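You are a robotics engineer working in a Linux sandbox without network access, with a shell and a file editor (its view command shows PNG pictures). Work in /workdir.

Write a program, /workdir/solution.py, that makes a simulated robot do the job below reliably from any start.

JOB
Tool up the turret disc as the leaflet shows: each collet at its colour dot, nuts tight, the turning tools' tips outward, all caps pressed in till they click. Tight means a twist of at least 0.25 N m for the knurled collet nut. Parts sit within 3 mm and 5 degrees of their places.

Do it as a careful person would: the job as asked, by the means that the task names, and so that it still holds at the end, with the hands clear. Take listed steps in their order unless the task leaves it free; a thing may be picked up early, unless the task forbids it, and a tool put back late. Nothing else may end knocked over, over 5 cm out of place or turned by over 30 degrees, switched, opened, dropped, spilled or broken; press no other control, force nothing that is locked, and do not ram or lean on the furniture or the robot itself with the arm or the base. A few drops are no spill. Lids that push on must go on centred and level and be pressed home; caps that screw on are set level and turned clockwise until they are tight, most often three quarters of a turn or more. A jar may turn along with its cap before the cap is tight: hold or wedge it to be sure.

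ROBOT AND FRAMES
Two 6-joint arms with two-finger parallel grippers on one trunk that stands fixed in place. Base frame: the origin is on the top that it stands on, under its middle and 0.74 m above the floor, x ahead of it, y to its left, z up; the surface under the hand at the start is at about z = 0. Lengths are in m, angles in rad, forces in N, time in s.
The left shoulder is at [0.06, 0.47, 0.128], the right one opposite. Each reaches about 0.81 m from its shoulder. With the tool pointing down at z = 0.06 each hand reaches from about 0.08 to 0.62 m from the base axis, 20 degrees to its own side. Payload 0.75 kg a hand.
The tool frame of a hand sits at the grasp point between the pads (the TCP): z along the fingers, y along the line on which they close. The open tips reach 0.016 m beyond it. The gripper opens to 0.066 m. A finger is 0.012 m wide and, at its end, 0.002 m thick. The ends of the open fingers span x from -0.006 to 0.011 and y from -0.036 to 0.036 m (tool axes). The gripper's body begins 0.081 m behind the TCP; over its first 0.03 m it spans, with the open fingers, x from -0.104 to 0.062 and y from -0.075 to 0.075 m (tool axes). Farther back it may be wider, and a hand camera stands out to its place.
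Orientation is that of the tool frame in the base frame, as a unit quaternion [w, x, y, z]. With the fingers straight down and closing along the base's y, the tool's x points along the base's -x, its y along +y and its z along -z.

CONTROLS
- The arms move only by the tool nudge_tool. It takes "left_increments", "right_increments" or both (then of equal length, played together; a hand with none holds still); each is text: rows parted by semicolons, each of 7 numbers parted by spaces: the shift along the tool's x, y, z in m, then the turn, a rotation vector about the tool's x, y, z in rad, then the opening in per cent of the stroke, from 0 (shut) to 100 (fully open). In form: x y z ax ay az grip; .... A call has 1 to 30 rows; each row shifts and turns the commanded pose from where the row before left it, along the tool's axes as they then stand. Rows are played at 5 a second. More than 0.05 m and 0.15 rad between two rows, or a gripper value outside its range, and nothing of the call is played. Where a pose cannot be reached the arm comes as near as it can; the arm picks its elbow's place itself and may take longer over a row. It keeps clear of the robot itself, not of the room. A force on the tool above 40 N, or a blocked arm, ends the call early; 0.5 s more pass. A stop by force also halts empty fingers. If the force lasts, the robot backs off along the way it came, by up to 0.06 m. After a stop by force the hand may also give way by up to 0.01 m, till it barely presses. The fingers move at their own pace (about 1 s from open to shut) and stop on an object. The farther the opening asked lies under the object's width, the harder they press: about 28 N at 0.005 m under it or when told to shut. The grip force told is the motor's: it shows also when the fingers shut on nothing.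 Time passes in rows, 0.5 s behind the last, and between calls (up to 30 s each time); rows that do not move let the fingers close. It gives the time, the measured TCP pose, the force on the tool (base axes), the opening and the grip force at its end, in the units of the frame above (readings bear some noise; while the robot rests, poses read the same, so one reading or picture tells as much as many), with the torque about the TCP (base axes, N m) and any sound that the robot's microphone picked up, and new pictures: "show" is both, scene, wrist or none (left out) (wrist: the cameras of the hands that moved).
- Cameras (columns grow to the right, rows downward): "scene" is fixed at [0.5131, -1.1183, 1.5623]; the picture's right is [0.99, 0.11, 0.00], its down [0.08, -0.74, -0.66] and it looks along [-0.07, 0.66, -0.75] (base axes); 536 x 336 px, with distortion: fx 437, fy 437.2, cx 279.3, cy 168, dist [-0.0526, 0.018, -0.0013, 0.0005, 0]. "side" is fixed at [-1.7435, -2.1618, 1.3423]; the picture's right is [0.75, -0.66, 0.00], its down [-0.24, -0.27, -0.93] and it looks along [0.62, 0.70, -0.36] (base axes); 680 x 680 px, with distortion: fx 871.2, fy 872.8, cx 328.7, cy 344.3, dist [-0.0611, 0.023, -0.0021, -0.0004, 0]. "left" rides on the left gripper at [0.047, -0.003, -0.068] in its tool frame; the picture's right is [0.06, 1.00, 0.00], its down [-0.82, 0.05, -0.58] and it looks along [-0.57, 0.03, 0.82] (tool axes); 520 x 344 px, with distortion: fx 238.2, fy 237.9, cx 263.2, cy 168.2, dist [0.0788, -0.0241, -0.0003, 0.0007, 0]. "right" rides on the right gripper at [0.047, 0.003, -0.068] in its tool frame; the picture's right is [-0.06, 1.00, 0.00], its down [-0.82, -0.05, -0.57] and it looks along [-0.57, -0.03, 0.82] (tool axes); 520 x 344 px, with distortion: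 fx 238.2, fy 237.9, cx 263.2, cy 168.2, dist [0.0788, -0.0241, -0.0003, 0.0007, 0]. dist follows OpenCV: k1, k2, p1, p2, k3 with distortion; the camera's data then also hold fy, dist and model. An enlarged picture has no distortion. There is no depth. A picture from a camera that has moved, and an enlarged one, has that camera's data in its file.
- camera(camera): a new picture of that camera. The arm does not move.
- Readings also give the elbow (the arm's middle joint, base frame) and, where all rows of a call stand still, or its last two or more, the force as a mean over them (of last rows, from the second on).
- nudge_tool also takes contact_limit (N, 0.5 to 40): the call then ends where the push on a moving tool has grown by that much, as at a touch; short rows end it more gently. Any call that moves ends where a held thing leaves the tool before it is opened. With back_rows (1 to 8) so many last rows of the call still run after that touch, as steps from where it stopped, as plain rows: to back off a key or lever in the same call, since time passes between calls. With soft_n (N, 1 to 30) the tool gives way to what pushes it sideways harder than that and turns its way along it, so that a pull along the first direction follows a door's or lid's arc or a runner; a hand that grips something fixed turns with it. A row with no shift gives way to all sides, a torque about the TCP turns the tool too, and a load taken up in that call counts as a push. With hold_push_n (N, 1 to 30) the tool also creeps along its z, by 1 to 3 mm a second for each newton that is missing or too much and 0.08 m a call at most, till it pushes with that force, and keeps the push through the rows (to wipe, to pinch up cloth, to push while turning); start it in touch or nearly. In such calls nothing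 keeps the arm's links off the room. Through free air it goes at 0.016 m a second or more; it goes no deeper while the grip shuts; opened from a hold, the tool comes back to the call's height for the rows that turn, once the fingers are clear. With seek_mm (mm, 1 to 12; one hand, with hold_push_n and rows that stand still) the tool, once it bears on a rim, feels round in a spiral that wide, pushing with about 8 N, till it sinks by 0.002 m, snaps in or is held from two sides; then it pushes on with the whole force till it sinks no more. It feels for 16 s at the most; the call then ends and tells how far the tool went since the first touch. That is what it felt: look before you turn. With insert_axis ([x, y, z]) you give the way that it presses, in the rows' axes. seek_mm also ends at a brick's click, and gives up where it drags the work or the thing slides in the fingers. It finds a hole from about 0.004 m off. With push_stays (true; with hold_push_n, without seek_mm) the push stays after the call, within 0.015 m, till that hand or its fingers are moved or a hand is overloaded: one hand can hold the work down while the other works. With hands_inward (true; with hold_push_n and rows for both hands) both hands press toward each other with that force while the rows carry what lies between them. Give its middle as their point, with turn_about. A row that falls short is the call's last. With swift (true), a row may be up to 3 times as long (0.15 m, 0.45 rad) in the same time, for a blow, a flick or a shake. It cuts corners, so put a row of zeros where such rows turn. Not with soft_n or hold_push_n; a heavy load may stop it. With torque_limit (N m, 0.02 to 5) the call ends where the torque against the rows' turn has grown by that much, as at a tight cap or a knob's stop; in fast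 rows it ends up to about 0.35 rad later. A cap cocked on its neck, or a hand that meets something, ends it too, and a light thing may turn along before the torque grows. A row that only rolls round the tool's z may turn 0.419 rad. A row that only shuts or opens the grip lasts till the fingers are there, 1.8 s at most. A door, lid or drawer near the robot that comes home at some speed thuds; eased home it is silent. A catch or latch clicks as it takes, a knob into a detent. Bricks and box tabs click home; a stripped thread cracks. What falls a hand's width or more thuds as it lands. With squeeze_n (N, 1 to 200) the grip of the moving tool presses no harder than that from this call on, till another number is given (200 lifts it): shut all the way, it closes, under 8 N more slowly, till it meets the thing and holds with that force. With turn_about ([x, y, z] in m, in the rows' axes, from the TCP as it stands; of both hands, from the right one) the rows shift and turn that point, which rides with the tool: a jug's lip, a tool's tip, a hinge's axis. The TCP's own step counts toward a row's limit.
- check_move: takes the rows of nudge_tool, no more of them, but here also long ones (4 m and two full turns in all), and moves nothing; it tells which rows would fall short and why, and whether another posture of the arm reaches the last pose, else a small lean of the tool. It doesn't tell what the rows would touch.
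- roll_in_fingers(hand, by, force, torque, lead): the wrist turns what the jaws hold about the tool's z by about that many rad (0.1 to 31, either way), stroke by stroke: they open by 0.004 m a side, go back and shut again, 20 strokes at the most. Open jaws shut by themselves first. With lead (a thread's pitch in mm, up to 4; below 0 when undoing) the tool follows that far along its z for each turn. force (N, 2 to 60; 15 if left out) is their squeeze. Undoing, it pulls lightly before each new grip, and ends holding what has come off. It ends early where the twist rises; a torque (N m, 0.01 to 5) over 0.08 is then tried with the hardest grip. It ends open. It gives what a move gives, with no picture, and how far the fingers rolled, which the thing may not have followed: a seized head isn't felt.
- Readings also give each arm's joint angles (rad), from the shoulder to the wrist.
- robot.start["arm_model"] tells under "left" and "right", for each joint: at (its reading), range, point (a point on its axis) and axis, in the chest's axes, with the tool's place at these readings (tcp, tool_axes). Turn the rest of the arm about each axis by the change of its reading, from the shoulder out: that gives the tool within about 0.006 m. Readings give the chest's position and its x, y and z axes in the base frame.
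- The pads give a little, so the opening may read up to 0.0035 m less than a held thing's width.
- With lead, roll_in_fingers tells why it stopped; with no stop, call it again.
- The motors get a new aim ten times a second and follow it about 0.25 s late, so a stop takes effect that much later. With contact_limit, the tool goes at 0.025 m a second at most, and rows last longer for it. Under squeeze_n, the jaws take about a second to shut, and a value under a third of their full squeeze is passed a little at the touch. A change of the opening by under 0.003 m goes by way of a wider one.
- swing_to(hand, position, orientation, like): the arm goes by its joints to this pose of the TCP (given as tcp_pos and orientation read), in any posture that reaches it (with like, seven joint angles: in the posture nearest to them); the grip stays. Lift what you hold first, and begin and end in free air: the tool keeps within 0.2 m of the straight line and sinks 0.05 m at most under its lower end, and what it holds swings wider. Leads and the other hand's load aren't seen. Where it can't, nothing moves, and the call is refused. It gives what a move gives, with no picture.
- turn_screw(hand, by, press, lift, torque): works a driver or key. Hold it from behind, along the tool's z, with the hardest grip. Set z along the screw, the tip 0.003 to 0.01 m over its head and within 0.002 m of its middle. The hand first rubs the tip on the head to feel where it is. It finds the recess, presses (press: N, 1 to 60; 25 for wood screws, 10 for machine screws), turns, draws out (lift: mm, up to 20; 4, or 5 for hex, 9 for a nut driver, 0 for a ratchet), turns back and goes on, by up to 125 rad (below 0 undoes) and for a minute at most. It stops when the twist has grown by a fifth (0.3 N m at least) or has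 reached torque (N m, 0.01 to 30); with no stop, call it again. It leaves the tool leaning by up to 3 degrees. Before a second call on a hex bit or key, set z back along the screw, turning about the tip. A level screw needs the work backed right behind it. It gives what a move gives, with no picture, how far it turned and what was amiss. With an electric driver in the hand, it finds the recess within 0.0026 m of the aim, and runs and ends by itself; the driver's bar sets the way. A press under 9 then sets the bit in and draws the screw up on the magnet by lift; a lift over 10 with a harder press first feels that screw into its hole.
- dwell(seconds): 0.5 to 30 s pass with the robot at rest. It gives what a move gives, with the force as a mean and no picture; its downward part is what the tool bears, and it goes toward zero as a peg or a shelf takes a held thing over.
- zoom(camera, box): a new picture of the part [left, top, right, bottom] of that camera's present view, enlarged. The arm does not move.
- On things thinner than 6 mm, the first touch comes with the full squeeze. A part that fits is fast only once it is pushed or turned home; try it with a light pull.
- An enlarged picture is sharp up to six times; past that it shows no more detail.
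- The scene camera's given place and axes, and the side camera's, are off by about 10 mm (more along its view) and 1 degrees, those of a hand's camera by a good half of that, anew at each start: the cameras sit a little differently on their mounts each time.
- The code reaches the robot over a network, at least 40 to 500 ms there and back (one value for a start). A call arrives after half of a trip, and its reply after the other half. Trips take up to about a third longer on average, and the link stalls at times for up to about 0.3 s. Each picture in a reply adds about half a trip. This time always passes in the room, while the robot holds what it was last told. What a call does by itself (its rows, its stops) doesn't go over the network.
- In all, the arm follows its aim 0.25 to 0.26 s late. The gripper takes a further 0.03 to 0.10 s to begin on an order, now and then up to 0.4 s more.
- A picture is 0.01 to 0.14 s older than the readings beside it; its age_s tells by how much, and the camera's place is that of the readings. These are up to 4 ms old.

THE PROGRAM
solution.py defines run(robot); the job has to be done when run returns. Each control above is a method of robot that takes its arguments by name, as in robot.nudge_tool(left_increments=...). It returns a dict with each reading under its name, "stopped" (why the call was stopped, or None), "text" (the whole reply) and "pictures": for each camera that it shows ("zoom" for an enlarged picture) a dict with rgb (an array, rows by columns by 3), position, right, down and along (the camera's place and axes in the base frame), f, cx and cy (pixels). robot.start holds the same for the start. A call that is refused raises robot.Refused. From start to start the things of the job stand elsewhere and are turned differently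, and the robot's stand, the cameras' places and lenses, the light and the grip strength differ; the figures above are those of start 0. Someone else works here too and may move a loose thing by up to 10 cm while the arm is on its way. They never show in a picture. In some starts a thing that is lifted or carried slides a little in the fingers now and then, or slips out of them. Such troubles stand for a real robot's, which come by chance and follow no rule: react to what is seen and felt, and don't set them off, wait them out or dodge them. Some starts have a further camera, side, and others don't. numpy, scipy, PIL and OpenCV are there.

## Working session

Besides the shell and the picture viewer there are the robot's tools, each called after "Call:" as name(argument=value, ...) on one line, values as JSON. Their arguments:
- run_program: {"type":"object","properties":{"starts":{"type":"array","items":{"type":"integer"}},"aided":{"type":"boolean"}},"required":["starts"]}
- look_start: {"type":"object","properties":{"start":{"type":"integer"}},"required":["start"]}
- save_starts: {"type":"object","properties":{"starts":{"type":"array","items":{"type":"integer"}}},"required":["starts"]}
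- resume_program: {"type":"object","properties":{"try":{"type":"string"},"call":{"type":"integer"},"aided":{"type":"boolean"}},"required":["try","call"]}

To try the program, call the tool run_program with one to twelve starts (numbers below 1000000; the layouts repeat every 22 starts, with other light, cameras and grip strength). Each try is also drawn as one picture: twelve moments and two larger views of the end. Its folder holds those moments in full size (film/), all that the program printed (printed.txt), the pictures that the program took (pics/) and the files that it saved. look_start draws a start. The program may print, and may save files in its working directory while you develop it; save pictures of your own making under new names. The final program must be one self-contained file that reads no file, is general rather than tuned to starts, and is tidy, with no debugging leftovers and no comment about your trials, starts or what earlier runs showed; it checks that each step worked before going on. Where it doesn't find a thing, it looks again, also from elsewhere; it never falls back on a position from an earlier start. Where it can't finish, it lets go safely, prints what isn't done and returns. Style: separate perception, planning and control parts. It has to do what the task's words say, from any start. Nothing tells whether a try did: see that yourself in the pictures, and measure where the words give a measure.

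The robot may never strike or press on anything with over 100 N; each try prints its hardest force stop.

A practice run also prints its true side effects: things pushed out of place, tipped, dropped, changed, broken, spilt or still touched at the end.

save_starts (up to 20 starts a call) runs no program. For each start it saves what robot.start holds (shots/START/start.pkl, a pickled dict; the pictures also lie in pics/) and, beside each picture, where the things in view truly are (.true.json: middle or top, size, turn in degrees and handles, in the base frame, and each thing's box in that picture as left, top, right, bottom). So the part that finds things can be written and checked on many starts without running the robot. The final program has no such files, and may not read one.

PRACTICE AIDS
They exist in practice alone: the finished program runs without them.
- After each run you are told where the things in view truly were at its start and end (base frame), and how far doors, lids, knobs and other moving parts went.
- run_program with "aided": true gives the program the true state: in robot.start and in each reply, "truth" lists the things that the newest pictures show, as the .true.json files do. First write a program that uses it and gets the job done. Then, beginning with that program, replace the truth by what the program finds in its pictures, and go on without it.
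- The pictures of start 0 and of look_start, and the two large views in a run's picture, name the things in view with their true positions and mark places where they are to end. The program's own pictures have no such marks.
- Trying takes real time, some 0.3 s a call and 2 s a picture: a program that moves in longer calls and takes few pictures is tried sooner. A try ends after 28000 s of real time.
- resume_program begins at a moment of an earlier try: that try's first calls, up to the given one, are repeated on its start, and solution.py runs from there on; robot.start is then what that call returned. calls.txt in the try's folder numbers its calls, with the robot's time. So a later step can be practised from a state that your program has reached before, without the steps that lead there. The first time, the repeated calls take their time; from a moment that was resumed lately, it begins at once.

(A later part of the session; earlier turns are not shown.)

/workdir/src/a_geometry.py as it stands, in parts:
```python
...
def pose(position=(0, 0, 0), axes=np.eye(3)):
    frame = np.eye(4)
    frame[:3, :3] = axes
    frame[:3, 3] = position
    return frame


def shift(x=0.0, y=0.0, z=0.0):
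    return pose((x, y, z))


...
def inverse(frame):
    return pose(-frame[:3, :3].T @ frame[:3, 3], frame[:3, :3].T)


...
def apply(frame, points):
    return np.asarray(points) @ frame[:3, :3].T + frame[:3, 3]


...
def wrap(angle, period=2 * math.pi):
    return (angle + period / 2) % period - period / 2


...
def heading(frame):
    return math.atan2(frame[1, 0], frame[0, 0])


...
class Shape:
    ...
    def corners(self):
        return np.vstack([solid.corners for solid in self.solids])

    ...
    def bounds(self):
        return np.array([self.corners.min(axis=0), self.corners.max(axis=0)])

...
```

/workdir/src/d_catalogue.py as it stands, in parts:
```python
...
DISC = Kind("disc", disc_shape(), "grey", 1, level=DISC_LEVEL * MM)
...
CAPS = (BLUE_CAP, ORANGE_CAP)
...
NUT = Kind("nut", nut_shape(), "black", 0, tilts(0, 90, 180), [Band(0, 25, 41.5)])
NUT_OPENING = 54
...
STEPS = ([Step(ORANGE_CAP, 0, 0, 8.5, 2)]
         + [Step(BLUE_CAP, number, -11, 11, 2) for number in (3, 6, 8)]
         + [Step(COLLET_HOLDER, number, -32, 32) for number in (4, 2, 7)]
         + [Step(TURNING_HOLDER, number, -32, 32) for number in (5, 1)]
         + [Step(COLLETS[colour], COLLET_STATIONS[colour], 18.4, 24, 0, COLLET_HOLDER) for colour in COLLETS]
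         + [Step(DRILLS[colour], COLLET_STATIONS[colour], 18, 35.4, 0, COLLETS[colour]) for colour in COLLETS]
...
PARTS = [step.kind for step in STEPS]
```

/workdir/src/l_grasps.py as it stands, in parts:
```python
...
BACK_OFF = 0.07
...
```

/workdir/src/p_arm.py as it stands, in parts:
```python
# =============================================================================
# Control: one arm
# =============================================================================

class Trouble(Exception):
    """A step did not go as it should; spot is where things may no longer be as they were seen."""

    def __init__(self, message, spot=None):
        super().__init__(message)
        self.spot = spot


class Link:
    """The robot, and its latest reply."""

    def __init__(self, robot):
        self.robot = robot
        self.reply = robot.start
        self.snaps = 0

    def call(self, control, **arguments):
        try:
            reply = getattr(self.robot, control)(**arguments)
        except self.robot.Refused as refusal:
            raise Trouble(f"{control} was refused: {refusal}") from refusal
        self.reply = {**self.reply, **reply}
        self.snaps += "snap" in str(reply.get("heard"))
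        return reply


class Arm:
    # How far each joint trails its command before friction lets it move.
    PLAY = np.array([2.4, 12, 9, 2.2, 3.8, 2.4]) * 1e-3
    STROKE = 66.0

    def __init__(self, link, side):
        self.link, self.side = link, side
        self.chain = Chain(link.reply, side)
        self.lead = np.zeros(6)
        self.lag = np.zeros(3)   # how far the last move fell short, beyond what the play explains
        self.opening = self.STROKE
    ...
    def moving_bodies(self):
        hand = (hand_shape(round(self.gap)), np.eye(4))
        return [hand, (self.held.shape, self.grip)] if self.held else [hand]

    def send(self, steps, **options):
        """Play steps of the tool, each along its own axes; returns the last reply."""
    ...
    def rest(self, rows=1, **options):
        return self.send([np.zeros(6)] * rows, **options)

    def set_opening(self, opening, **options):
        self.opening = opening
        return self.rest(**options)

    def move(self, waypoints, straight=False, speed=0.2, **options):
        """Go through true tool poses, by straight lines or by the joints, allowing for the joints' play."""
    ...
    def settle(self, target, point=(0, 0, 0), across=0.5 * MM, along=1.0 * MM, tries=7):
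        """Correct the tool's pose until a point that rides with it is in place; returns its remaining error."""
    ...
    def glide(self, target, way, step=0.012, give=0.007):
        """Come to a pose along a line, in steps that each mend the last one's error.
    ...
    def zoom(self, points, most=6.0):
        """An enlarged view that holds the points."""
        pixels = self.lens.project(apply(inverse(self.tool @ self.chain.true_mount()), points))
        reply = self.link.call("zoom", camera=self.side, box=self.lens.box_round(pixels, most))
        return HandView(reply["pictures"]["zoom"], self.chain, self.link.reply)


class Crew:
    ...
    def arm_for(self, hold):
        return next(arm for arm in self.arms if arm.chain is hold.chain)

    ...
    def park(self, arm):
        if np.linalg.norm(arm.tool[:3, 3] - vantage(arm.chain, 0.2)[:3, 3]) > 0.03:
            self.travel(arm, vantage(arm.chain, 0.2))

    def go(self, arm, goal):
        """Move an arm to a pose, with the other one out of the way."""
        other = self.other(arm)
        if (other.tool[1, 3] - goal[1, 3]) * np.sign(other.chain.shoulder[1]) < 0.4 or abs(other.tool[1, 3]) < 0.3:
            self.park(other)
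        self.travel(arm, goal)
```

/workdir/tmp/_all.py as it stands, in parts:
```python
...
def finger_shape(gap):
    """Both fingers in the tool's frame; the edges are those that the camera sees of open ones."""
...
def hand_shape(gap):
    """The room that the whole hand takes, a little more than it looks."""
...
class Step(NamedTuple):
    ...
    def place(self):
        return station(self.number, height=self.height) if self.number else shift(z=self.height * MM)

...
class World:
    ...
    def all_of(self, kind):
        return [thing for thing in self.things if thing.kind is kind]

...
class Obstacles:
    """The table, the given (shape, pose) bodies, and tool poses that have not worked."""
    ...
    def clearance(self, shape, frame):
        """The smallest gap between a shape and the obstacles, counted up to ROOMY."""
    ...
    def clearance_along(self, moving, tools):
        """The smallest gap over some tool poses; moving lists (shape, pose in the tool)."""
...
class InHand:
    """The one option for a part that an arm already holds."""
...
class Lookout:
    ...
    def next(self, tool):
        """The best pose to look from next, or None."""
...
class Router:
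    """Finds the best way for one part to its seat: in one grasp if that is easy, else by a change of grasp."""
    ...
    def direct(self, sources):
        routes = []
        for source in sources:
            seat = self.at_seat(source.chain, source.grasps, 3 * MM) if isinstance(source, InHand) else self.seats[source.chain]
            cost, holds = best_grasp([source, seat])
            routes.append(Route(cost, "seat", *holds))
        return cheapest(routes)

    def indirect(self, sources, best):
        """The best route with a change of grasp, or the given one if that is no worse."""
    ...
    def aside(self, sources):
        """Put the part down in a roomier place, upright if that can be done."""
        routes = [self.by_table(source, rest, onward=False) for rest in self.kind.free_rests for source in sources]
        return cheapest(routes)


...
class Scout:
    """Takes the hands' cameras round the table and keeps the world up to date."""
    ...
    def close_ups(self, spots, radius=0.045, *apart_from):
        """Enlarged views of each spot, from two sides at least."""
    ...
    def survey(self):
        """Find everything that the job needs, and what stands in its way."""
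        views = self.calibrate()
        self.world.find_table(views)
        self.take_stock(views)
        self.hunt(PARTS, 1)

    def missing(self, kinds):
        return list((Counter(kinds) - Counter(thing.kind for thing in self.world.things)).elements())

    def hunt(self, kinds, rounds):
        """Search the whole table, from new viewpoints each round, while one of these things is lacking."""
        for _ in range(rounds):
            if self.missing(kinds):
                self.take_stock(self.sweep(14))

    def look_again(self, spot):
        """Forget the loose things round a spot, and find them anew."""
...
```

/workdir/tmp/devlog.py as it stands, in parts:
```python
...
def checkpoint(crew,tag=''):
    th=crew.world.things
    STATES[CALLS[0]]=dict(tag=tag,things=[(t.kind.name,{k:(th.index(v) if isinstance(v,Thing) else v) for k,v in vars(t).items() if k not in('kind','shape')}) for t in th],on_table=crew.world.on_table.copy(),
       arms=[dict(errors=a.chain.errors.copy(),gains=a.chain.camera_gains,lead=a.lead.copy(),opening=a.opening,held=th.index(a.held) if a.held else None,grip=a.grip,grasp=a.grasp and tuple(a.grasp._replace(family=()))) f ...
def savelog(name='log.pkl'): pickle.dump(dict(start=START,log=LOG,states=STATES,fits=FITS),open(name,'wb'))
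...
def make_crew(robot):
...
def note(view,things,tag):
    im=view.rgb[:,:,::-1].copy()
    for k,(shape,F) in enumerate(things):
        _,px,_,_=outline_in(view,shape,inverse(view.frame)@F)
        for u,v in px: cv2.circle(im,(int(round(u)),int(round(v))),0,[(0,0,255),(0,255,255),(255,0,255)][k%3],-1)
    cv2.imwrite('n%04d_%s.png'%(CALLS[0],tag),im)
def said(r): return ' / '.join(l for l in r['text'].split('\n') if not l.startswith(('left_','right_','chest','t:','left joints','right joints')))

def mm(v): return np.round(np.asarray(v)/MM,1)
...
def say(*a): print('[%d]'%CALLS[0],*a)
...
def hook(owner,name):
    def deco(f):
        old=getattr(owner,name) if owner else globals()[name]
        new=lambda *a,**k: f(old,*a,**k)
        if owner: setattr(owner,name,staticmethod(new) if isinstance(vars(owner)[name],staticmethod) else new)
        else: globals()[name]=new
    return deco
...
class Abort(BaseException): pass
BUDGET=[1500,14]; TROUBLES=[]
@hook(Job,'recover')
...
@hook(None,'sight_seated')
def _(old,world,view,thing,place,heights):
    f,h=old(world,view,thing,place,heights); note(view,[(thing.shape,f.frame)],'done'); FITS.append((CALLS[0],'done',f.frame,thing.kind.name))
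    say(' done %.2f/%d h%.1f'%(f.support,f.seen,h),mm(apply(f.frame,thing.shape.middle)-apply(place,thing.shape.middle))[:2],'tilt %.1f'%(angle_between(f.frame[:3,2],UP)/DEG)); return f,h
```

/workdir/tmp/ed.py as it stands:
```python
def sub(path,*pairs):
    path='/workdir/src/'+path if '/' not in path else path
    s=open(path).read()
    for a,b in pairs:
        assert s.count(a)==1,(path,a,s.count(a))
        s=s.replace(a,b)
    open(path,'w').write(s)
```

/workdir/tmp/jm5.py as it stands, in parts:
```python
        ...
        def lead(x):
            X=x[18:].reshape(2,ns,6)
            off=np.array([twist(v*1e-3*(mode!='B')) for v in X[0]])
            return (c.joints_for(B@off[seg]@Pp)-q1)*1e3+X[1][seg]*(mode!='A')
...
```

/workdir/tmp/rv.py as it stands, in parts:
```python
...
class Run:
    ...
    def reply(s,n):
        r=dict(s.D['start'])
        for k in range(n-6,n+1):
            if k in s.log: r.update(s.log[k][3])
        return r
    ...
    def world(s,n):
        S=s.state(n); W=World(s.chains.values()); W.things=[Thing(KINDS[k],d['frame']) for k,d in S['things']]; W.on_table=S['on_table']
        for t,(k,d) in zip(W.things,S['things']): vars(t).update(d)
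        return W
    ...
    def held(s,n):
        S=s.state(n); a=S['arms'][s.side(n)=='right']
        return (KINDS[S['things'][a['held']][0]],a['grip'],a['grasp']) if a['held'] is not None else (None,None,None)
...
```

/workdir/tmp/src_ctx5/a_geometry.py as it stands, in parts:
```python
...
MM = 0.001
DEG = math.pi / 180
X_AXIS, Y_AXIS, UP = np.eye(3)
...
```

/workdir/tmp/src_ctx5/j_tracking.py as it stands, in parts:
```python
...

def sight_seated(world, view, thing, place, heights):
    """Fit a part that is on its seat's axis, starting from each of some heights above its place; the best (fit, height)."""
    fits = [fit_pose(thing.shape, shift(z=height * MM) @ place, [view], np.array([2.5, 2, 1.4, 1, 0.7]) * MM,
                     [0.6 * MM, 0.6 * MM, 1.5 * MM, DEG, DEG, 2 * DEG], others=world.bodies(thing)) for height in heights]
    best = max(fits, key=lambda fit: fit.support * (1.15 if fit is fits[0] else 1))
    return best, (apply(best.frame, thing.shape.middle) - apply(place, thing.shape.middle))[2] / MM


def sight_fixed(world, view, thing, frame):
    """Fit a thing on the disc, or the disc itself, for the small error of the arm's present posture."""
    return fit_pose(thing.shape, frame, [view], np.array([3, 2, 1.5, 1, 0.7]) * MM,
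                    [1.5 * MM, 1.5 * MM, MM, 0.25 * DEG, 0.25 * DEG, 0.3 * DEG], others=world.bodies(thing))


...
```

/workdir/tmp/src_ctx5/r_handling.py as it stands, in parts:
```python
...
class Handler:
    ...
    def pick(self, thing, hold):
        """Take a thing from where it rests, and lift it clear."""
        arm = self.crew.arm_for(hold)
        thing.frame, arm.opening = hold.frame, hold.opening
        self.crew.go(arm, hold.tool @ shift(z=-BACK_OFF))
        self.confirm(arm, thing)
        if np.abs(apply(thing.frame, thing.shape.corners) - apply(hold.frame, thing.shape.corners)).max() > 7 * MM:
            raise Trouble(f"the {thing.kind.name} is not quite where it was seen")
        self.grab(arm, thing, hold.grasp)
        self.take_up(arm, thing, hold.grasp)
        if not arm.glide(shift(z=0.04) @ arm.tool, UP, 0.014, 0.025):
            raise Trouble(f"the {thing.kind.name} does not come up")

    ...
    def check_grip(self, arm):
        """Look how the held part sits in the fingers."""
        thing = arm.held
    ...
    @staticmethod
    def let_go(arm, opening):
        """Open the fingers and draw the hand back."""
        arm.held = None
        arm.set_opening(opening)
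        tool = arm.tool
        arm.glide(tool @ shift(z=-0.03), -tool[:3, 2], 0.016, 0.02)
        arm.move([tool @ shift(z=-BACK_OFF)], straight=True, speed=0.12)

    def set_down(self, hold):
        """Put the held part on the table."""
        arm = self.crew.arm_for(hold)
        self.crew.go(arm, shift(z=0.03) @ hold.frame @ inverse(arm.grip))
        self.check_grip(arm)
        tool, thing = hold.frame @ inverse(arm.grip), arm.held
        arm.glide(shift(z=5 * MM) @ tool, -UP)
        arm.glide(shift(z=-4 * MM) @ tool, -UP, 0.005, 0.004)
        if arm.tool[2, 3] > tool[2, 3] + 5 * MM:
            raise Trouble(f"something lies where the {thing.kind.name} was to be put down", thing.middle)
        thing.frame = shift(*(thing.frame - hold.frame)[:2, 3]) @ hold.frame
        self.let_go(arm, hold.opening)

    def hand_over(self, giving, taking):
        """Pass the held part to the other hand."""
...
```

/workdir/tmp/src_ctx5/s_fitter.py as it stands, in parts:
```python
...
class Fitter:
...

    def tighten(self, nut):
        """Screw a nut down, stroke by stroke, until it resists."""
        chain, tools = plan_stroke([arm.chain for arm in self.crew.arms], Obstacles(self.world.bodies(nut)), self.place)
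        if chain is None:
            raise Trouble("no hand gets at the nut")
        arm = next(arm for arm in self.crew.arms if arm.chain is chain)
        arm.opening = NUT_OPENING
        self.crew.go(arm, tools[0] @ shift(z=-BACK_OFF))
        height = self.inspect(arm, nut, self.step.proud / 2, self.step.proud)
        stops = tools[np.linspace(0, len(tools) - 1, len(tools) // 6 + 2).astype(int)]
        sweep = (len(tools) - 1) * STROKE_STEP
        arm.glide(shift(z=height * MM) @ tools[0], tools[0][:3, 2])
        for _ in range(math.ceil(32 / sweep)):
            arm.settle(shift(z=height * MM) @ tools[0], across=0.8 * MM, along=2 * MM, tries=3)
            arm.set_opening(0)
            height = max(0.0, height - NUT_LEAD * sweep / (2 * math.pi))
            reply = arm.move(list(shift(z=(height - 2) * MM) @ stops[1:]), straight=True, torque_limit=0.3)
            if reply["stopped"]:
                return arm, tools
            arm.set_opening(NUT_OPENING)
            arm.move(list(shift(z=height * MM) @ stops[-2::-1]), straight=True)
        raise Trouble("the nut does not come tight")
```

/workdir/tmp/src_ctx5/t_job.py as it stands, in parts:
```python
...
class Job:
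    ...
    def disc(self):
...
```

```bash
cd /workdir && cat > tmp/x.py <<'P'
exec(open('tmp/ed.py').read())
sub('r_handling.py',
('''        """Take a thing from where it rests, and lift it clear."""''','''        """Take a thing from where it rests and lift it clear, unless it turns out to need another grasp."""'''),
('''            raise Trouble(f"the {thing.kind.name} is not quite where it was seen")
''','''            return
        obstacles = Obstacles(self.world.bodies(thing))
        rise = next((z for z in (0.04, 0.06) if obstacles.clearance(thing.shape, shift(z=z) @ thing.frame) > 4 * MM), 0.08)
'''),
('shift(z=0.04) @ arm.tool, UP, 0.014, 0.025','shift(z=rise) @ arm.tool, UP, 0.014, 0.025'),
('''    def set_down(self, hold):''','''    def draw_clear(self, arm):
        """Take a hand that is among the things, or at the other hand, out the way it came."""
        other = self.crew.other(arm)
        bodies = self.world.bodies(arm.held) + ([] if arm.held else [(hand_shape(round(other.gap)), other.tool)])
        cramped = Obstacles(bodies).clearance_along(arm.moving_bodies(), [arm.tool]) < 0.015
        if arm.held and cramped:
            arm.glide(shift(z=0.04) @ arm.tool, UP, give=0.03)
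        elif not arm.held and (cramped or arm.opening == 0):
            self.let_go(arm, arm.opening or min(arm.STROKE, arm.gap + 12), cramped)

    def set_down(self, hold):'''),
('''    def let_go(arm, opening):
        """Open the fingers and draw the hand back."""
        arm.held = None
        arm.set_opening(opening)
        tool = arm.tool
        arm.glide(tool @ shift(z=-0.03), -tool[:3, 2], 0.016, 0.02)
        arm.move([tool @ shift(z=-BACK_OFF)], straight=True, speed=0.12)
''','''    def let_go(arm, opening, back_off=True):
        """Open the fingers and draw the hand back."""
        arm.held = None
        arm.set_opening(opening)
        if back_off:
            tool = arm.tool
            arm.glide(tool @ shift(z=-0.03), -tool[:3, 2], 0.016, 0.02)
            arm.move([tool @ shift(z=-BACK_OFF)], straight=True, speed=0.12)
'''))
sub('j_tracking.py',('''def sight_seated(world, view, thing, place, heights):''','''def sight_seated(world, views, thing, place, heights):'''),
('''shift(z=height * MM) @ place, [view], np''','''shift(z=height * MM) @ place, views, np'''))
s=open('src/s_fitter.py').read()
a=s.index('    def tighten')
open('src/s_fitter.py','w').write('''# =============================================================================
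# Control: seating the parts
# =============================================================================

class Fitter:
    """Does one step's work at the disc."""

    PROBES = [(0, 0), (0, 0), (1.5, 0), (-1.5, 0), (0, 1.5), (0, -1.5), (3, 0), (-3, 0)]
    CAP_PUSH = 25
    SEEN = 0.3

    def __init__(self, crew, scout, handler, step):
        self.crew, self.world, self.scout, self.handler, self.step = crew, crew.world, scout, handler, step
        self.disc = self.world.all_of(DISC)[0]
        self.place = self.disc.frame @ step.place

    def fitted(self, kind):
        """The thing of a kind that is already fitted at this step's station, or None."""
        return next((thing for thing in self.world.all_of(kind)
                     if thing.fitted and np.linalg.norm((thing.frame - self.place)[:2, 3]) < 0.01), None)

    def sight_seat(self, arm):
        """The small motion from where the seat is held to be to where this hand sees it."""
        error = sight_fixed(self.world, arm.view(), self.disc, self.disc.frame).frame @ inverse(self.disc.frame)
        if self.step.seat is not DISC:
            seat = self.fitted(self.step.seat)
            view = arm.zoom(apply(seat.frame, seat.shape.corners[seat.shape.corners[:, 2] > 0.02]), 4)
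            fit = sight_fixed(self.world, view, seat, error @ seat.frame)
            if fit.support > self.SEEN:
                error = fit.frame @ inverse(seat.frame)
        return error

    def above(self, arm, target, height):
        """The tool's pose with the held part that many millimetres over the target."""
        return shift(z=height * MM) @ target @ inverse(arm.grip)

    def insert(self, hold):
        """Put the held part in its seat, unless it has moved so in the fingers that its way must be planned anew."""
        arm, step = self.crew.arm_for(hold), self.step
        thing, planned = arm.held, arm.grip
        self.place = shift(z=(self.place - hold.frame)[2, 3]) @ hold.frame
        self.crew.go(arm, self.above(arm, self.place, step.entry + 18))
        snaps = self.crew.link.snaps
        for probe in self.PROBES:
            self.handler.check_grip(arm)
            if np.abs(apply(arm.grip, thing.shape.corners) - apply(planned, thing.shape.corners)).max() > 7 * MM:
                return
            if self.lower(arm, probe) or self.crew.link.snaps > snaps:
                break
            arm.glide(self.above(arm, self.place, step.entry + 12), UP, give=0.03)
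        else:
            raise Trouble(f"the {thing.kind.name} does not go in")
        if step.kind in CAPS:
            self.press(arm)
        thing.frame = self.place
        self.handler.let_go(arm, hold.opening)
        if step.kind in CAPS:
            self.snap_in(arm, thing, snaps)
        elif self.inspect(arm, thing, step.proud) > step.proud + 2.5:
            raise Trouble(f"the {thing.kind.name} has not gone all the way in")
        thing.frame, thing.fitted = self.place, True

    def lower(self, arm, probe):
        """Let the held part down into its seat, aiming off by the probe; whether it went in."""
        step = self.step
        arm.glide(self.above(arm, self.place, step.entry + 9), -UP, give=0.02)
        target = self.sight_seat(arm) @ self.place
        across = arm.tool[:3, 1]
        target = shift(*(probe[0] * np.cross(across, UP) + probe[1] * across) * MM) @ target
        arm.settle(self.above(arm, target, step.entry + 4), point=arm.grip[:3, 3], across=0.5 * MM, along=2 * MM, tries=5)
        if step.kind is NUT:
            arm.glide(self.above(arm, target, 19), -UP, 0.012, 0.005)
            arm.settle(self.above(arm, target, 18), point=arm.grip[:3, 3], across=0.6 * MM, along=2 * MM, tries=4)
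        else:
            arm.glide(self.above(arm, target, max(step.entry - 6, 0)), -UP, 0.005, 0.004)
        if (arm.held.frame - target)[2, 3] / MM < step.entry - 3.5:
            arm.glide(self.above(arm, target, step.proud - 3), -UP, 0.006, 0.007)
        return (arm.held.frame - target)[2, 3] / MM < step.proud + 4

    def press(self, arm):
        arm.lead[:] = 0
        arm.rest(12, hold_push_n=self.CAP_PUSH, insert_axis=[float(value) for value in -arm.tool[2, :3]])

    def snap_in(self, arm, thing, snaps):
        """Press on a cap with shut fingers until it has clicked."""
        for _ in range(3):
            if self.crew.link.snaps > snaps:
                return
            self.inspect(arm, thing, self.step.proud)
            axes = arm.tool[:3, :3]
            tips = finger_shape(0).corners @ axes.T
            lowest = tips[tips[:, 2] < tips[:, 2].min() + 2 * MM].mean(axis=0)
            tool = pose(apply(thing.frame, (0, 0, thing.shape.bounds[1, 2])) - lowest, axes)
            arm.set_opening(0)
            arm.move([shift(z=0.02) @ tool], straight=True, speed=0.1)
            arm.settle(shift(z=0.012) @ tool, across=MM, along=3 * MM, tries=3)
            arm.glide(tool, -UP, 0.005, 0.005)
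            self.press(arm)
            arm.glide(shift(z=0.03) @ tool, UP, give=0.03)
            arm.opening = arm.STROKE
            arm.move([tool @ shift(z=-BACK_OFF)], straight=True, speed=0.1)
        if self.crew.link.snaps == snaps:
            raise Trouble(f"the {thing.kind.name} does not click in")

    def inspect(self, arm, thing, expected):
        """Look that the part stands on its seat's axis; returns how many millimetres it is above its place."""
        top = shift(z=self.step.entry * MM * 0.3) @ self.place
        view = arm.zoom(np.vstack([apply(frame, thing.shape.corners * (1.3, 1.3, 1)) for frame in (self.place, top)]), 4)
        heights = [expected, *np.arange(0, min(self.step.entry, 36) + 3, 4)]
        fit, height = sight_seated(self.world, [view], thing, self.place, heights)
        if fit.support < self.SEEN or height < -2.5:
            views = self.scout.close_ups([apply(self.place, thing.shape.middle)], 0.045, thing)
            fit, height = sight_seated(self.world, views, thing, self.place, heights)
        if fit.support < self.SEEN or height < -2.5:
            thing.fitted = False
            raise Trouble(f"the {thing.kind.name} is not in its seat", thing.middle)
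        thing.frame = fit.frame
        return height

'''+s[a:].replace('self.inspect(arm, nut, self.step.proud / 2, self.step.proud)','self.inspect(arm, nut, self.step.proud)'))
open('src/t_job.py','w').write('''# =============================================================================
# The job
# =============================================================================

class Job:
    ATTEMPTS = 16

    def __init__(self, crew):
        self.crew, self.world = crew, crew.world
        self.chains = [arm.chain for arm in crew.arms]
        self.scout, self.handler = Scout(crew), Handler(crew)
        self.holds = []   # what the hands are trying just now

    def router(self, step, thing):
        return Router(self.world, self.chains, step, thing, self.world.all_of(DISC)[0].frame @ step.place)

    def loose(self, kind):
        return [thing for thing in self.world.all_of(kind) if not thing.fitted]

    def fetch(self, step):
        """Pick up the part that can best be brought to the step's seat."""
        if not self.loose(step.kind):
            self.scout.hunt([step.kind] * (len(self.world.all_of(step.kind)) + 1), 4)
        routers = [self.router(step, thing) for thing in self.loose(step.kind)]
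        if not routers:
            raise GiveUp(f"no {step.kind.name} was found")
        route, router = min(((router.direct(router.picks), router) for router in routers), key=lambda pair: pair[0].cost)
        for other in routers:
            better = other.indirect(other.picks, route)
            if better is not route:
                route, router = better, other
        if route.cost == np.inf:
            route, router = min(((router.aside(router.picks), router) for router in routers), key=lambda pair: pair[0].cost)
        if route.cost == np.inf:
            raise Trouble(f"no hand can get at the {step.kind.name}", router.thing.middle)
        self.holds = [route.start]
        self.handler.pick(router.thing, route.start)

    def carry_on(self, fitter, arm):
        """Take the held part one leg further."""
        router = self.router(fitter.step, arm.held)
        sources = [InHand(arm.chain, arm.held.kind, arm.grasp._replace(frame=inverse(arm.grip)))]
        route = router.indirect(sources, router.direct(sources))
        if route.cost == np.inf:
            route = router.aside(sources)
        self.holds = [hold for hold in (route.end, route.taker) if hold.chain]
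        if route.way == "seat":
            fitter.insert(route.end)
        elif route.way == "table":
            self.handler.set_down(route.end)
        elif route.way == "air":
            self.handler.hand_over(route.end, route.taker)
        else:
            raise Trouble(f"there is no way on for the {arm.held.kind.name}")

    def advance(self, step):
        """Do the next piece of a step's work; returns whether the step is done."""
        fitter = Fitter(self.crew, self.scout, self.handler, step)
        thing, arm = fitter.fitted(step.kind), next((arm for arm in self.crew.arms if arm.held), None)
        self.holds = []
        if thing and step.kind is NUT:
            fitter.tighten(thing)
        elif arm:
            self.carry_on(fitter, arm)
        elif not thing:
            self.fetch(step)
        return thing is not None

    def recover(self, trouble):
        """Draw the hands clear, and look again where things may have changed."""
        self.world.setbacks += [hold.tool for hold in self.holds]
        self.holds = []
        for arm in sorted(self.crew.arms, key=lambda arm: arm.held is not None):
            self.handler.draw_clear(arm)
        if trouble.spot is not None:
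            self.scout.look_again(trouble.spot)

    def do(self, step):
        self.world.setbacks, pending = [], None
        for _ in range(self.ATTEMPTS):
            try:
                if pending:
                    self.recover(pending)
                pending = None
                if self.advance(step):
                    return
            except Trouble as trouble:
                print(f"{step}: {trouble}")
                pending = trouble
        raise GiveUp(f"{step} could not be fitted")
''')
sub('p_arm.py',('''class Link:''','''class GiveUp(Exception):
    """The job cannot be finished."""


class Link:'''))
sub('/workdir/tmp/devlog.py',
('''def _(old,world,view,thing,place,heights):
    f,h=old(world,view,thing,place,heights); note(view,''','''def _(old,world,views,thing,place,heights):
    f,h=old(world,views,thing,place,heights); note(views[0],'''),
('BUDGET=[1500,14]','BUDGET=[1600,12]'))
P
python tmp/x.py; cat > tmp/e8.py <<'P'
def zt(arm): return np.array(arm.link.reply[arm.side+'_wrist_torque'])[2]
@hook(Arm,'move')
def _(old,s,*a,**k):
    h=heading(s.tool); r=old(s,*a,**k)
    if 'torque_limit' in k: say('  stroke %.0f tz %.2f'%(wrap(heading(s.tool)-h)/DEG,zt(s)),s.force,'gap %.1f'%s.gap,mm(s.tool[:3,3]),'%.0f'%r['t'])
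    return r
MODE=[0]
@hook(Fitter,'tighten')
def _(old,F,nut):
    crew=F.crew; mode=MODE[0]; MODE[0]+=1
    arm,tools=old(F,nut); say('first stop',len(tools),said(crew.link.reply))
    arm.rest(3); say('rest %.2f'%zt(arm))
    if mode:
        arm.set_opening(NUT_OPENING); arm.rest(2); say('open %.2f'%zt(arm)); arm.move([tools[2],tools[0]],straight=True); arm.settle(tools[0],tries=3); say('back %.2f'%zt(arm)); arm.set_opening(0); say('shut %.2f'%zt(arm)); h=heading(arm.tool)
        if mode==1:
            for k in range(14):
                r=arm.send([np.r_[0,0,0,0,0,.05],np.zeros(6)]); say('   cmd %.2f turned %.1f tz %.2f'%(.05*(k+1),wrap(heading(arm.tool)-h)/DEG,zt(arm)),arm.force,'gap %.1f'%arm.gap)
                if abs(zt(arm))>.8: break
        else:
            r=arm.send([np.r_[0,0,0,0,0,.04]]*20,torque_limit=.4); say('   turned %.1f tz %.2f'%(wrap(heading(arm.tool)-h)/DEG,zt(arm)),said(r)); arm.rest(3); say('rest %.2f'%zt(arm))
    arm.lead[:]=0; F.handler.let_go(arm,NUT_OPENING); F.inspect(arm,nut,0)
def run(robot):
    crew,resumed=make_crew(robot); job=Job(crew); W=crew.world
    try:
        if not resumed:
            job.scout.survey(); say('missing',[k.name for k in job.scout.missing(PARTS)],crew.link.reply['t'])
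        for step in STEPS[sum(t.fitted for t in W.things):]: job.do(step)
        checkpoint(crew,'end')
        for arm in crew.arms: crew.park(arm)
    except (Exception,Abort): traceback.print_exc()
    savelog()
P
tmp/mk.sh tmp/devlog.py tmp/e8.py
```

```text
2739 solution.py
```

Call:
run_program(starts=[134,135,136])

```text
start 134: the program ran to its end; ended at 643 s after 464 calls; force stops 1, the hardest at 40 N; side effects: tu block1 is still touched; picture: runs/023_start134/film.png
truly, at the start (base frame, m): collet holder middle [0.551, 0.37, 0.037], turned -135.0 degrees; red collet middle [0.411, -0.119, 0.038], turned -72.0 degrees; gold spot drill middle [0.467, -0.078, 0.037], turned -72.0 degrees; collet holder middle [0.577, 0.532, 0.037], turned -146.0 degrees; yellow collet middle [0.434, -0.19, 0.038], turned -72.0 degrees; black twist drill middle [0.482, -0.124, 0.042], turned -72.0 degrees; collet holder middle [0.212, 0.186, 0.037], turned -2.0 degrees; green collet middle [0.457, -0.261, 0.038], turned -72.0 degrees; silver reamer middle [0.497, -0.17, 0.041], turned -72.0 degrees; turning holder middle [0.112, 0.249, 0.037], turned -118.0 degrees; black facing tool middle [0.503, -0.218, 0.039], turned -72.0 degrees; turning holder middle [0.247, 0.434, 0.023], turned -122.0 degrees; silver threading tool middle [0.519, -0.264, 0.039], turned -72.0 degrees; knurled collet nut middle [0.283, -0.006, 0.013], turned 79.0 degrees; knurled collet nut middle [0.223, -0.078, 0.013], turned 31.0 degrees; knurled collet nut middle [0.324, -0.26, 0.013], turned -10.0 degrees
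truly, at the end (base frame, m): collet holder middle [0.442, 0.078, 0.065], turned -135.0 degrees; red collet middle [0.411, -0.119, 0.038], turned -72.0 degrees; gold spot drill middle [0.467, -0.078, 0.037], turned -72.0 degrees; collet holder middle [0.298, 0.078, 0.065], turned 44.0 degrees; yellow collet middle [0.434, -0.19, 0.038], turned -72.0 degrees; black twist drill middle [0.482, -0.124, 0.042], turned -72.0 degrees; collet holder middle [0.37, 0.252, 0.065], turned -90.0 degrees; green collet middle [0.457, -0.261, 0.038], turned -72.0 degrees; silver reamer middle [0.497, -0.17, 0.041], turned -72.0 degrees; turning holder middle [0.472, 0.15, 0.065], turned 0.0 degrees; black facing tool middle [0.503, -0.218, 0.039], turned -72.0 degrees; turning holder middle [0.245, 0.435, 0.064], turned -122.0 degrees; silver threading tool middle [0.519, -0.264, 0.039], turned -72.0 degrees; knurled collet nut middle [0.283, -0.006, 0.013], turned 79.0 degrees; knurled collet nut middle [0.223, -0.078, 0.013], turned 31.0 degrees; knurled collet nut middle [0.324, -0.26, 0.013], turned -10.0 degrees
3,30 1.1,-1.9,37 0.2,-1.1,32 -0.8,0.4,33 1.5,-1.5,33(2) 1.1,0.3,28 1.5,-0.3,23 1.0,0.3,17 1.0,-0.2,15(3) 0.7,0.0,12(2) 0.8,0.1,9(3)
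[426]  held 0.49/159 [-0.8  0.1 -0.3] [ 0.2 -1.3 -0. ]
[431]  seat disc 0.81/62 [ 0.1 -0.7  0.4]
[445]  lower True 0.4,0.9,36(3) -1.0,-0.4,35 -1.0,-0.4,35 -1.1,-0.3,35 -0.9,1.1,36 2.8,-1.7,33(2) 1.3,0.5,27 1.0,0.7,22 1.2,0.6,15 1.1,0.5,12 0.9,0.5,8(4) 0.4,0.4,3 0.8,0.4,0(2)
[450]  done 0.51/193 h1.2 [ 0.4 -0.3] tilt 0.2
[450] pick turning holder [243.6 435.1  21.7] up 0.0 l p-70 h56 w32 c0.1 o48
[452]  pre 0.59 [-1.6  1.2 -0.2]
[460]  grabbed gap 31.8 [0.5 0.4 0.8 0.1 0.1 0.1]
the turning holder at station 1: there is no way on for the turning holder
the turning holder at station 1: there is no way on for the turning holder
the turning holder at station 1: there is no way on for the turning holder
the turning holder at station 1: there is no way on for the turning holder
the turning holder at station 1: there is no way on for the turning holder
the turning holder at station 1: there is no way on for the turning holder
the turning holder at station 1: there is no way on for the turning holder
the turning holder at station 1: there is no way on for the turning holder
the turning holder at station 1: there is no way on for the turning holder
the turning holder at station 1: there is no way on for the turning holder
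the turning holder at station 1: there is no way on for the turning holder
the turning holder at station 1: there is no way on for the turning holder
the turning holder at station 1: there is no way on for the turning holder
Traceback (most recent call last):
  File "solution.py", line 2735, in run
    for step in STEPS[sum(t.fitted for t in W.things):]: job.do(step)
                                                         ~~~~~~^^^^^^
  File "solution.py", line 2643, in <lambda>
    new=lambda *a,**k: f(old,*a,**k)
                       ~^^^^^^^^^^^^
  File "solution.py", line 2676, in _
    checkpoint(s.crew,'%s %d'%(step.kind.name,step.number)); savelog(); return old(s,step)
                                                                               ~~~^^^^^^^^
  File "solution.py", line 2586, in do
    self.recover(pending)
    ~~~~~~~~~~~~^^^^^^^^^
  File "solution.py", line 2643, in <lambda>
    new=lambda *a,**k: f(old,*a,**k)
                       ~^^^^^^^^^^^^
  File "solution.py", line 2682, in _
    if len(TROUBLES)>BUDGET[1]: raise Abort()
                                ^^^^^^^^^^^^^
<run_path>.Abort

start 135: the program ran to its end; ended at 2307 s after 1428 calls; force stops 3, the hardest at 40 N; side effects: none; picture: runs/023_start135/film.png
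truly, at the start (base frame, m): collet holder middle [0.481, 0.511, 0.037], turned -53.0 degrees; red collet middle [0.358, -0.136, 0.038], turned -85.0 degrees; gold spot drill middle [0.422, -0.109, 0.037], turned -85.0 degrees; collet holder middle [0.271, 0.349, 0.023], turned 96.0 degrees; yellow collet middle [0.364, -0.21, 0.038], turned -85.0 degrees; black twist drill middle [0.426, -0.157, 0.042], turned -85.0 degrees; collet holder middle [0.347, 0.536, 0.037], turned 22.0 degrees; green collet middle [0.37, -0.285, 0.038], turned -85.0 degrees; silver reamer middle [0.43, -0.205, 0.041], turned -85.0 degrees; turning holder middle [0.224, 0.221, 0.037], turned -36.0 degrees; black facing tool middle [0.425, -0.254, 0.039], turned -85.0 degrees; turning holder middle [0.608, 0.326, 0.037], turned 14.0 degrees; silver threading tool middle [0.429, -0.302, 0.039], turned -85.0 degrees; knurled collet nut middle [0.104, -0.032, 0.013], turned -40.0 degrees; knurled collet nut middle [0.248, -0.217, 0.013], turned 91.0 degrees; knurled collet nut middle [0.098, -0.297, 0.013], turned 165.0 degrees
truly, at the end (base frame, m): collet holder middle [0.442, -0.022, 0.065], turned -135.0 degrees; red collet middle [0.298, -0.022, 0.096], turned 0.0 degrees; gold spot drill middle [0.422, -0.11, 0.037], turned -85.0 degrees; collet holder middle [0.37, 0.152, 0.065], turned 1.0 degrees; yellow collet middle [0.442, -0.022, 0.096], turned 75.0 degrees; black twist drill middle [0.425, -0.158, 0.042], turned -85.0 degrees; collet holder middle [0.298, -0.022, 0.065], turned 45.0 degrees; green collet middle [0.37, 0.153, 0.096], turned 64.0 degrees; silver reamer middle [0.429, -0.205, 0.041], turned -85.0 degrees; turning holder middle [0.472, 0.05, 0.065], turned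 -90.0 degrees; black facing tool middle [0.425, -0.254, 0.039], turned -85.0 degrees; turning holder middle [0.268, 0.05, 0.065], turned -180.0 degrees; silver threading tool middle [0.429, -0.302, 0.039], turned -85.0 degrees; knurled collet nut middle [0.104, -0.032, 0.013], turned -40.0 degrees; knurled collet nut middle [0.248, -0.217, 0.013], turned 91.0 degrees; knurled collet nut middle [0.098, -0.297, 0.013], turned 165.0 degrees
) -0.7,0.6,1(4)
[1010]  done 0.41/167 h0.6 [0.6 0.3] tilt 0.3
[1010] pick green collet [ 376.7 -280.5   39.5] up 1.0 r p50 h29 w25 c0.5 o41
[1013]  pre 0.71 [-0.4 -1.6 -0.2]
[1021]  grabbed gap 24.1 [-0.3  0.7 -0.1  0.1 -0.1 -0. ]
[1025] insert the green collet at station 7 r p49 h29 w25 c3.0 o41
[1028]  held 0.67/138 [-1.4  0.4 -0.7] [0.1 0.7 0.3]
[1030]  seat disc 0.63/55 [ 1.1 -0.3  0.4]
[1031]  seat collet holder 0.54/114 [ 0.1  0.3 -0.1]
[1038]  lower False -0.6,-0.1,28(1) 0.2,-0.7,24 0.7,-1.0,27 0.7,-0.8,27 -0.1,-0.1,28 -0.3,1.3,27(5)
[1042]  held 0.68/149 [ 3.3  0.4 -2.1] [0.2 0.5 0.4]
[1047]  seat disc 0.63/63 [ 1.3 -0.2  0.4]
[1048]  seat collet holder 0.56/88 [ 0.1  0.5 -0.3]
[1056]  lower False 0.4,-0.3,21 -0.1,-0.3,23 0.3,0.8,28 1.1,1.3,22 0.4,1.8,21(4)
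[1060]  held 0.65/139 [-3.4  0.6  1.8] [ 0.1 -1.3  0.3]
[1062]  seat disc 0.68/55 [ 1.4 -0.2  0.4]
[1063]  seat collet holder 0.57/120 [ 0.   0.2 -0.4]
[1071]  lower False 1.0,-0.3,28 1.0,-0.2,28(1) 2.0,-0.2,24 2.4,0.5,23 1.6,0.9,20 1.7,0.8,16(3) 2.1,-0.3,15(5)
[1075]  held 0.69/139 [0.4 0.3 0.9] [0.1 1.  0.3]
[1080]  seat disc 0.64/58 [ 1.3 -0.5  0.5]
[1081]  seat collet holder 0.53/112 [-0.   0.2 -0.1]
[1093]  lower True -1.0,-0.1,27 -1.3,0.7,22 -1.2,1.0,19 -1.9,0.2,13 -1.6,-0.3,8 -1.5,1.1,3 -1.0,0.8,1(1) -1.2,0.8,1(1) -1.9,0.9,1(4) -2.6,0.8,0(3)
[1099]  done 0.52/161 h2.8 [ 1.2 -0.4] tilt 1.3
the green collet at station 7: the green collet has not gone all the way in
[1099] pick green collet [372.6 155.   98.4] up 1.0 l p0 h27 w25 c0.1 o41
[1102]  pre 0.00 [0. 0. 0.]
the green collet at station 7: the green collet is not where it was seen
Traceback (most recent call last):
  File "solution.py", line 2735, in run
    for step in STEPS[sum(t.fitted for t in W.things):]: job.do(step)
                                                         ~~~~~~^^^^^^
  File "solution.py", line 2643, in <lambda>
    new=lambda *a,**k: f(old,*a,**k)
                       ~^^^^^^^^^^^^
  File "solution.py", line 2676, in _
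    checkpoint(s.crew,'%s %d'%(step.kind.name,step.number)); savelog(); return old(s,step)
                                                                               ~~~^^^^^^^^
  File "solution.py", line 2588, in do
    if self.advance(step):
       ~~~~~~~~~~~~^^^^^^
  File "solution.py", line 2569, in advance
    self.fetch(step)
    ~~~~~~~~~~^^^^^^
  File "solution.py", line 2529, in fetch
    raise GiveUp(f"no {step.kind.name} was found")
<run_path>.GiveUp: no green collet was found

start 136: the program ran to its end; ended at 730 s after 489 calls; force stops 2, the hardest at 40 N; side effects: tu block1 is still touched; picture: runs/023_start136/film.png
truly, at the start (base frame, m): collet holder middle [0.213, 0.578, 0.037], turned 139.0 degrees; red collet middle [0.358, -0.083, 0.038], turned -99.0 degrees; gold spot drill middle [0.427, -0.073, 0.037], turned -99.0 degrees; collet holder middle [0.561, 0.367, 0.037], turned 66.0 degrees; yellow collet middle [0.346, -0.157, 0.038], turned -99.0 degrees; black twist drill middle [0.419, -0.121, 0.042], turned -99.0 degrees; collet holder middle [0.18, 0.227, 0.037], turned 45.0 degrees; green collet middle [0.334, -0.231, 0.038], turned -99.0 degrees; silver reamer middle [0.412, -0.168, 0.041], turned -99.0 degrees; turning holder middle [0.424, 0.543, 0.037], turned 37.0 degrees; black facing tool middle [0.395, -0.214, 0.039], turned -99.0 degrees; turning holder middle [0.478, 0.175, 0.037], turned -24.0 degrees; silver threading tool middle [0.388, -0.261, 0.039], turned -99.0 degrees; knurled collet nut middle [0.095, -0.085, 0.013], turned 25.0 degrees; knurled collet nut middle [0.231, -0.224, 0.013], turned -78.0 degrees; knurled collet nut middle [0.124, -0.214, 0.013], turned 70.0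 degrees
truly, at the end (base frame, m): collet holder middle [0.32, 0.202, 0.065], turned 0.0 degrees; red collet middle [0.358, -0.083, 0.038], turned -99.0 degrees; gold spot drill middle [0.427, -0.073, 0.037], turned -99.0 degrees; collet holder middle [0.392, 0.028, 0.065], turned 44.0 degrees; yellow collet middle [0.346, -0.157, 0.038], turned -99.0 degrees; black twist drill middle [0.419, -0.121, 0.042], turned -99.0 degrees; collet holder middle [0.248, 0.028, 0.065], turned -45.0 degrees; green collet middle [0.334, -0.231, 0.038], turned -99.0 degrees; silver reamer middle [0.412, -0.168, 0.041], turned -99.0 degrees; turning holder middle [0.424, 0.543, 0.037], turned 37.0 degrees; black facing tool middle [0.395, -0.214, 0.039], turned -99.0 degrees; turning holder middle [0.479, 0.175, 0.12], turned -24.0 degrees; silver threading tool middle [0.388, -0.261, 0.039], turned -99.0 degrees; knurled collet nut middle [0.095, -0.085, 0.013], turned 25.0 degrees; knurled collet nut middle [0.231, -0.224, 0.013], turned -78.0 degrees; knurled collet nut middle [0.124, -0.214, 0.013], turned 70.0 degrees
]  pre 0.62 [ 0.3 -0.6 -0.8]
[440]  grabbed gap 45.8 [0.1 0.  1.1 0.2 0.1 0. ]
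[443] insert the collet holder at station 7 l p0 h36 w46 c0.0 o62
[446]  held 0.58/189 [2.2 0.  1. ] [0.3 1.1 0.1]
[448]  seat disc 0.65/240 [ 0.2 -0.3  0.4]
[466]  lower True -1.8,-2.5,33 -1.5,-1.3,31 -2.3,-0.8,33 -0.6,0.0,35 0.3,0.5,37 0.8,1.4,34 1.4,1.4,33 0.5,0.9,30(1) -0.4,0.2,27 -0.2,0.4,21 -0.1,0.7,14 -0.1,0.2,9 -0.2,0.2,5 -0.2,0.2,0 -0.3,0.3,-1 -0.3,0.3,-1(2) -0.1,0.4,-1(2) -0.0,0.5,-1(2)
[471]  done 0.69/232 h-0.4 [0.2 0. ] tilt 0.1
[471] pick turning holder [477.1 181.2  37. ] up 1.0 l p0 h51 w32 c0.0 o48
[473]  pre 0.70 [-1.1 -1.1  0.2]
[480]  grabbed gap 31.6 [-0.1 -0.3  0.8  0.1  0.1  0.3]
the turning holder at station 5: there is no way on for the turning holder
the turning holder at station 5: there is no way on for the turning holder
the turning holder at station 5: there is no way on for the turning holder
the turning holder at station 5: there is no way on for the turning holder
the turning holder at station 5: there is no way on for the turning holder
the turning holder at station 5: there is no way on for the turning holder
the turning holder at station 5: there is no way on for the turning holder
the turning holder at station 5: there is no way on for the turning holder
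the turning holder at station 5: there is no way on for the turning holder
the turning holder at station 5: there is no way on for the turning holder
the turning holder at station 5: there is no way on for the turning holder
the turning holder at station 5: there is no way on for the turning holder
Traceback (most recent call last):
  File "solution.py", line 2735, in run
    for step in STEPS[sum(t.fitted for t in W.things):]: job.do(step)
                                                         ~~~~~~^^^^^^
  File "solution.py", line 2643, in <lambda>
    new=lambda *a,**k: f(old,*a,**k)
                       ~^^^^^^^^^^^^
  File "solution.py", line 2676, in _
    checkpoint(s.crew,'%s %d'%(step.kind.name,step.number)); savelog(); return old(s,step)
                                                                               ~~~^^^^^^^^
  File "solution.py", line 2586, in do
    self.recover(pending)
    ~~~~~~~~~~~~^^^^^^^^^
  File "solution.py", line 2643, in <lambda>
    new=lambda *a,**k: f(old,*a,**k)
                       ~^^^^^^^^^^^^
  File "solution.py", line 2682, in _
    if len(TROUBLES)>BUDGET[1]: raise Abort()
                                ^^^^^^^^^^^^^
<run_path>.Abort
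```

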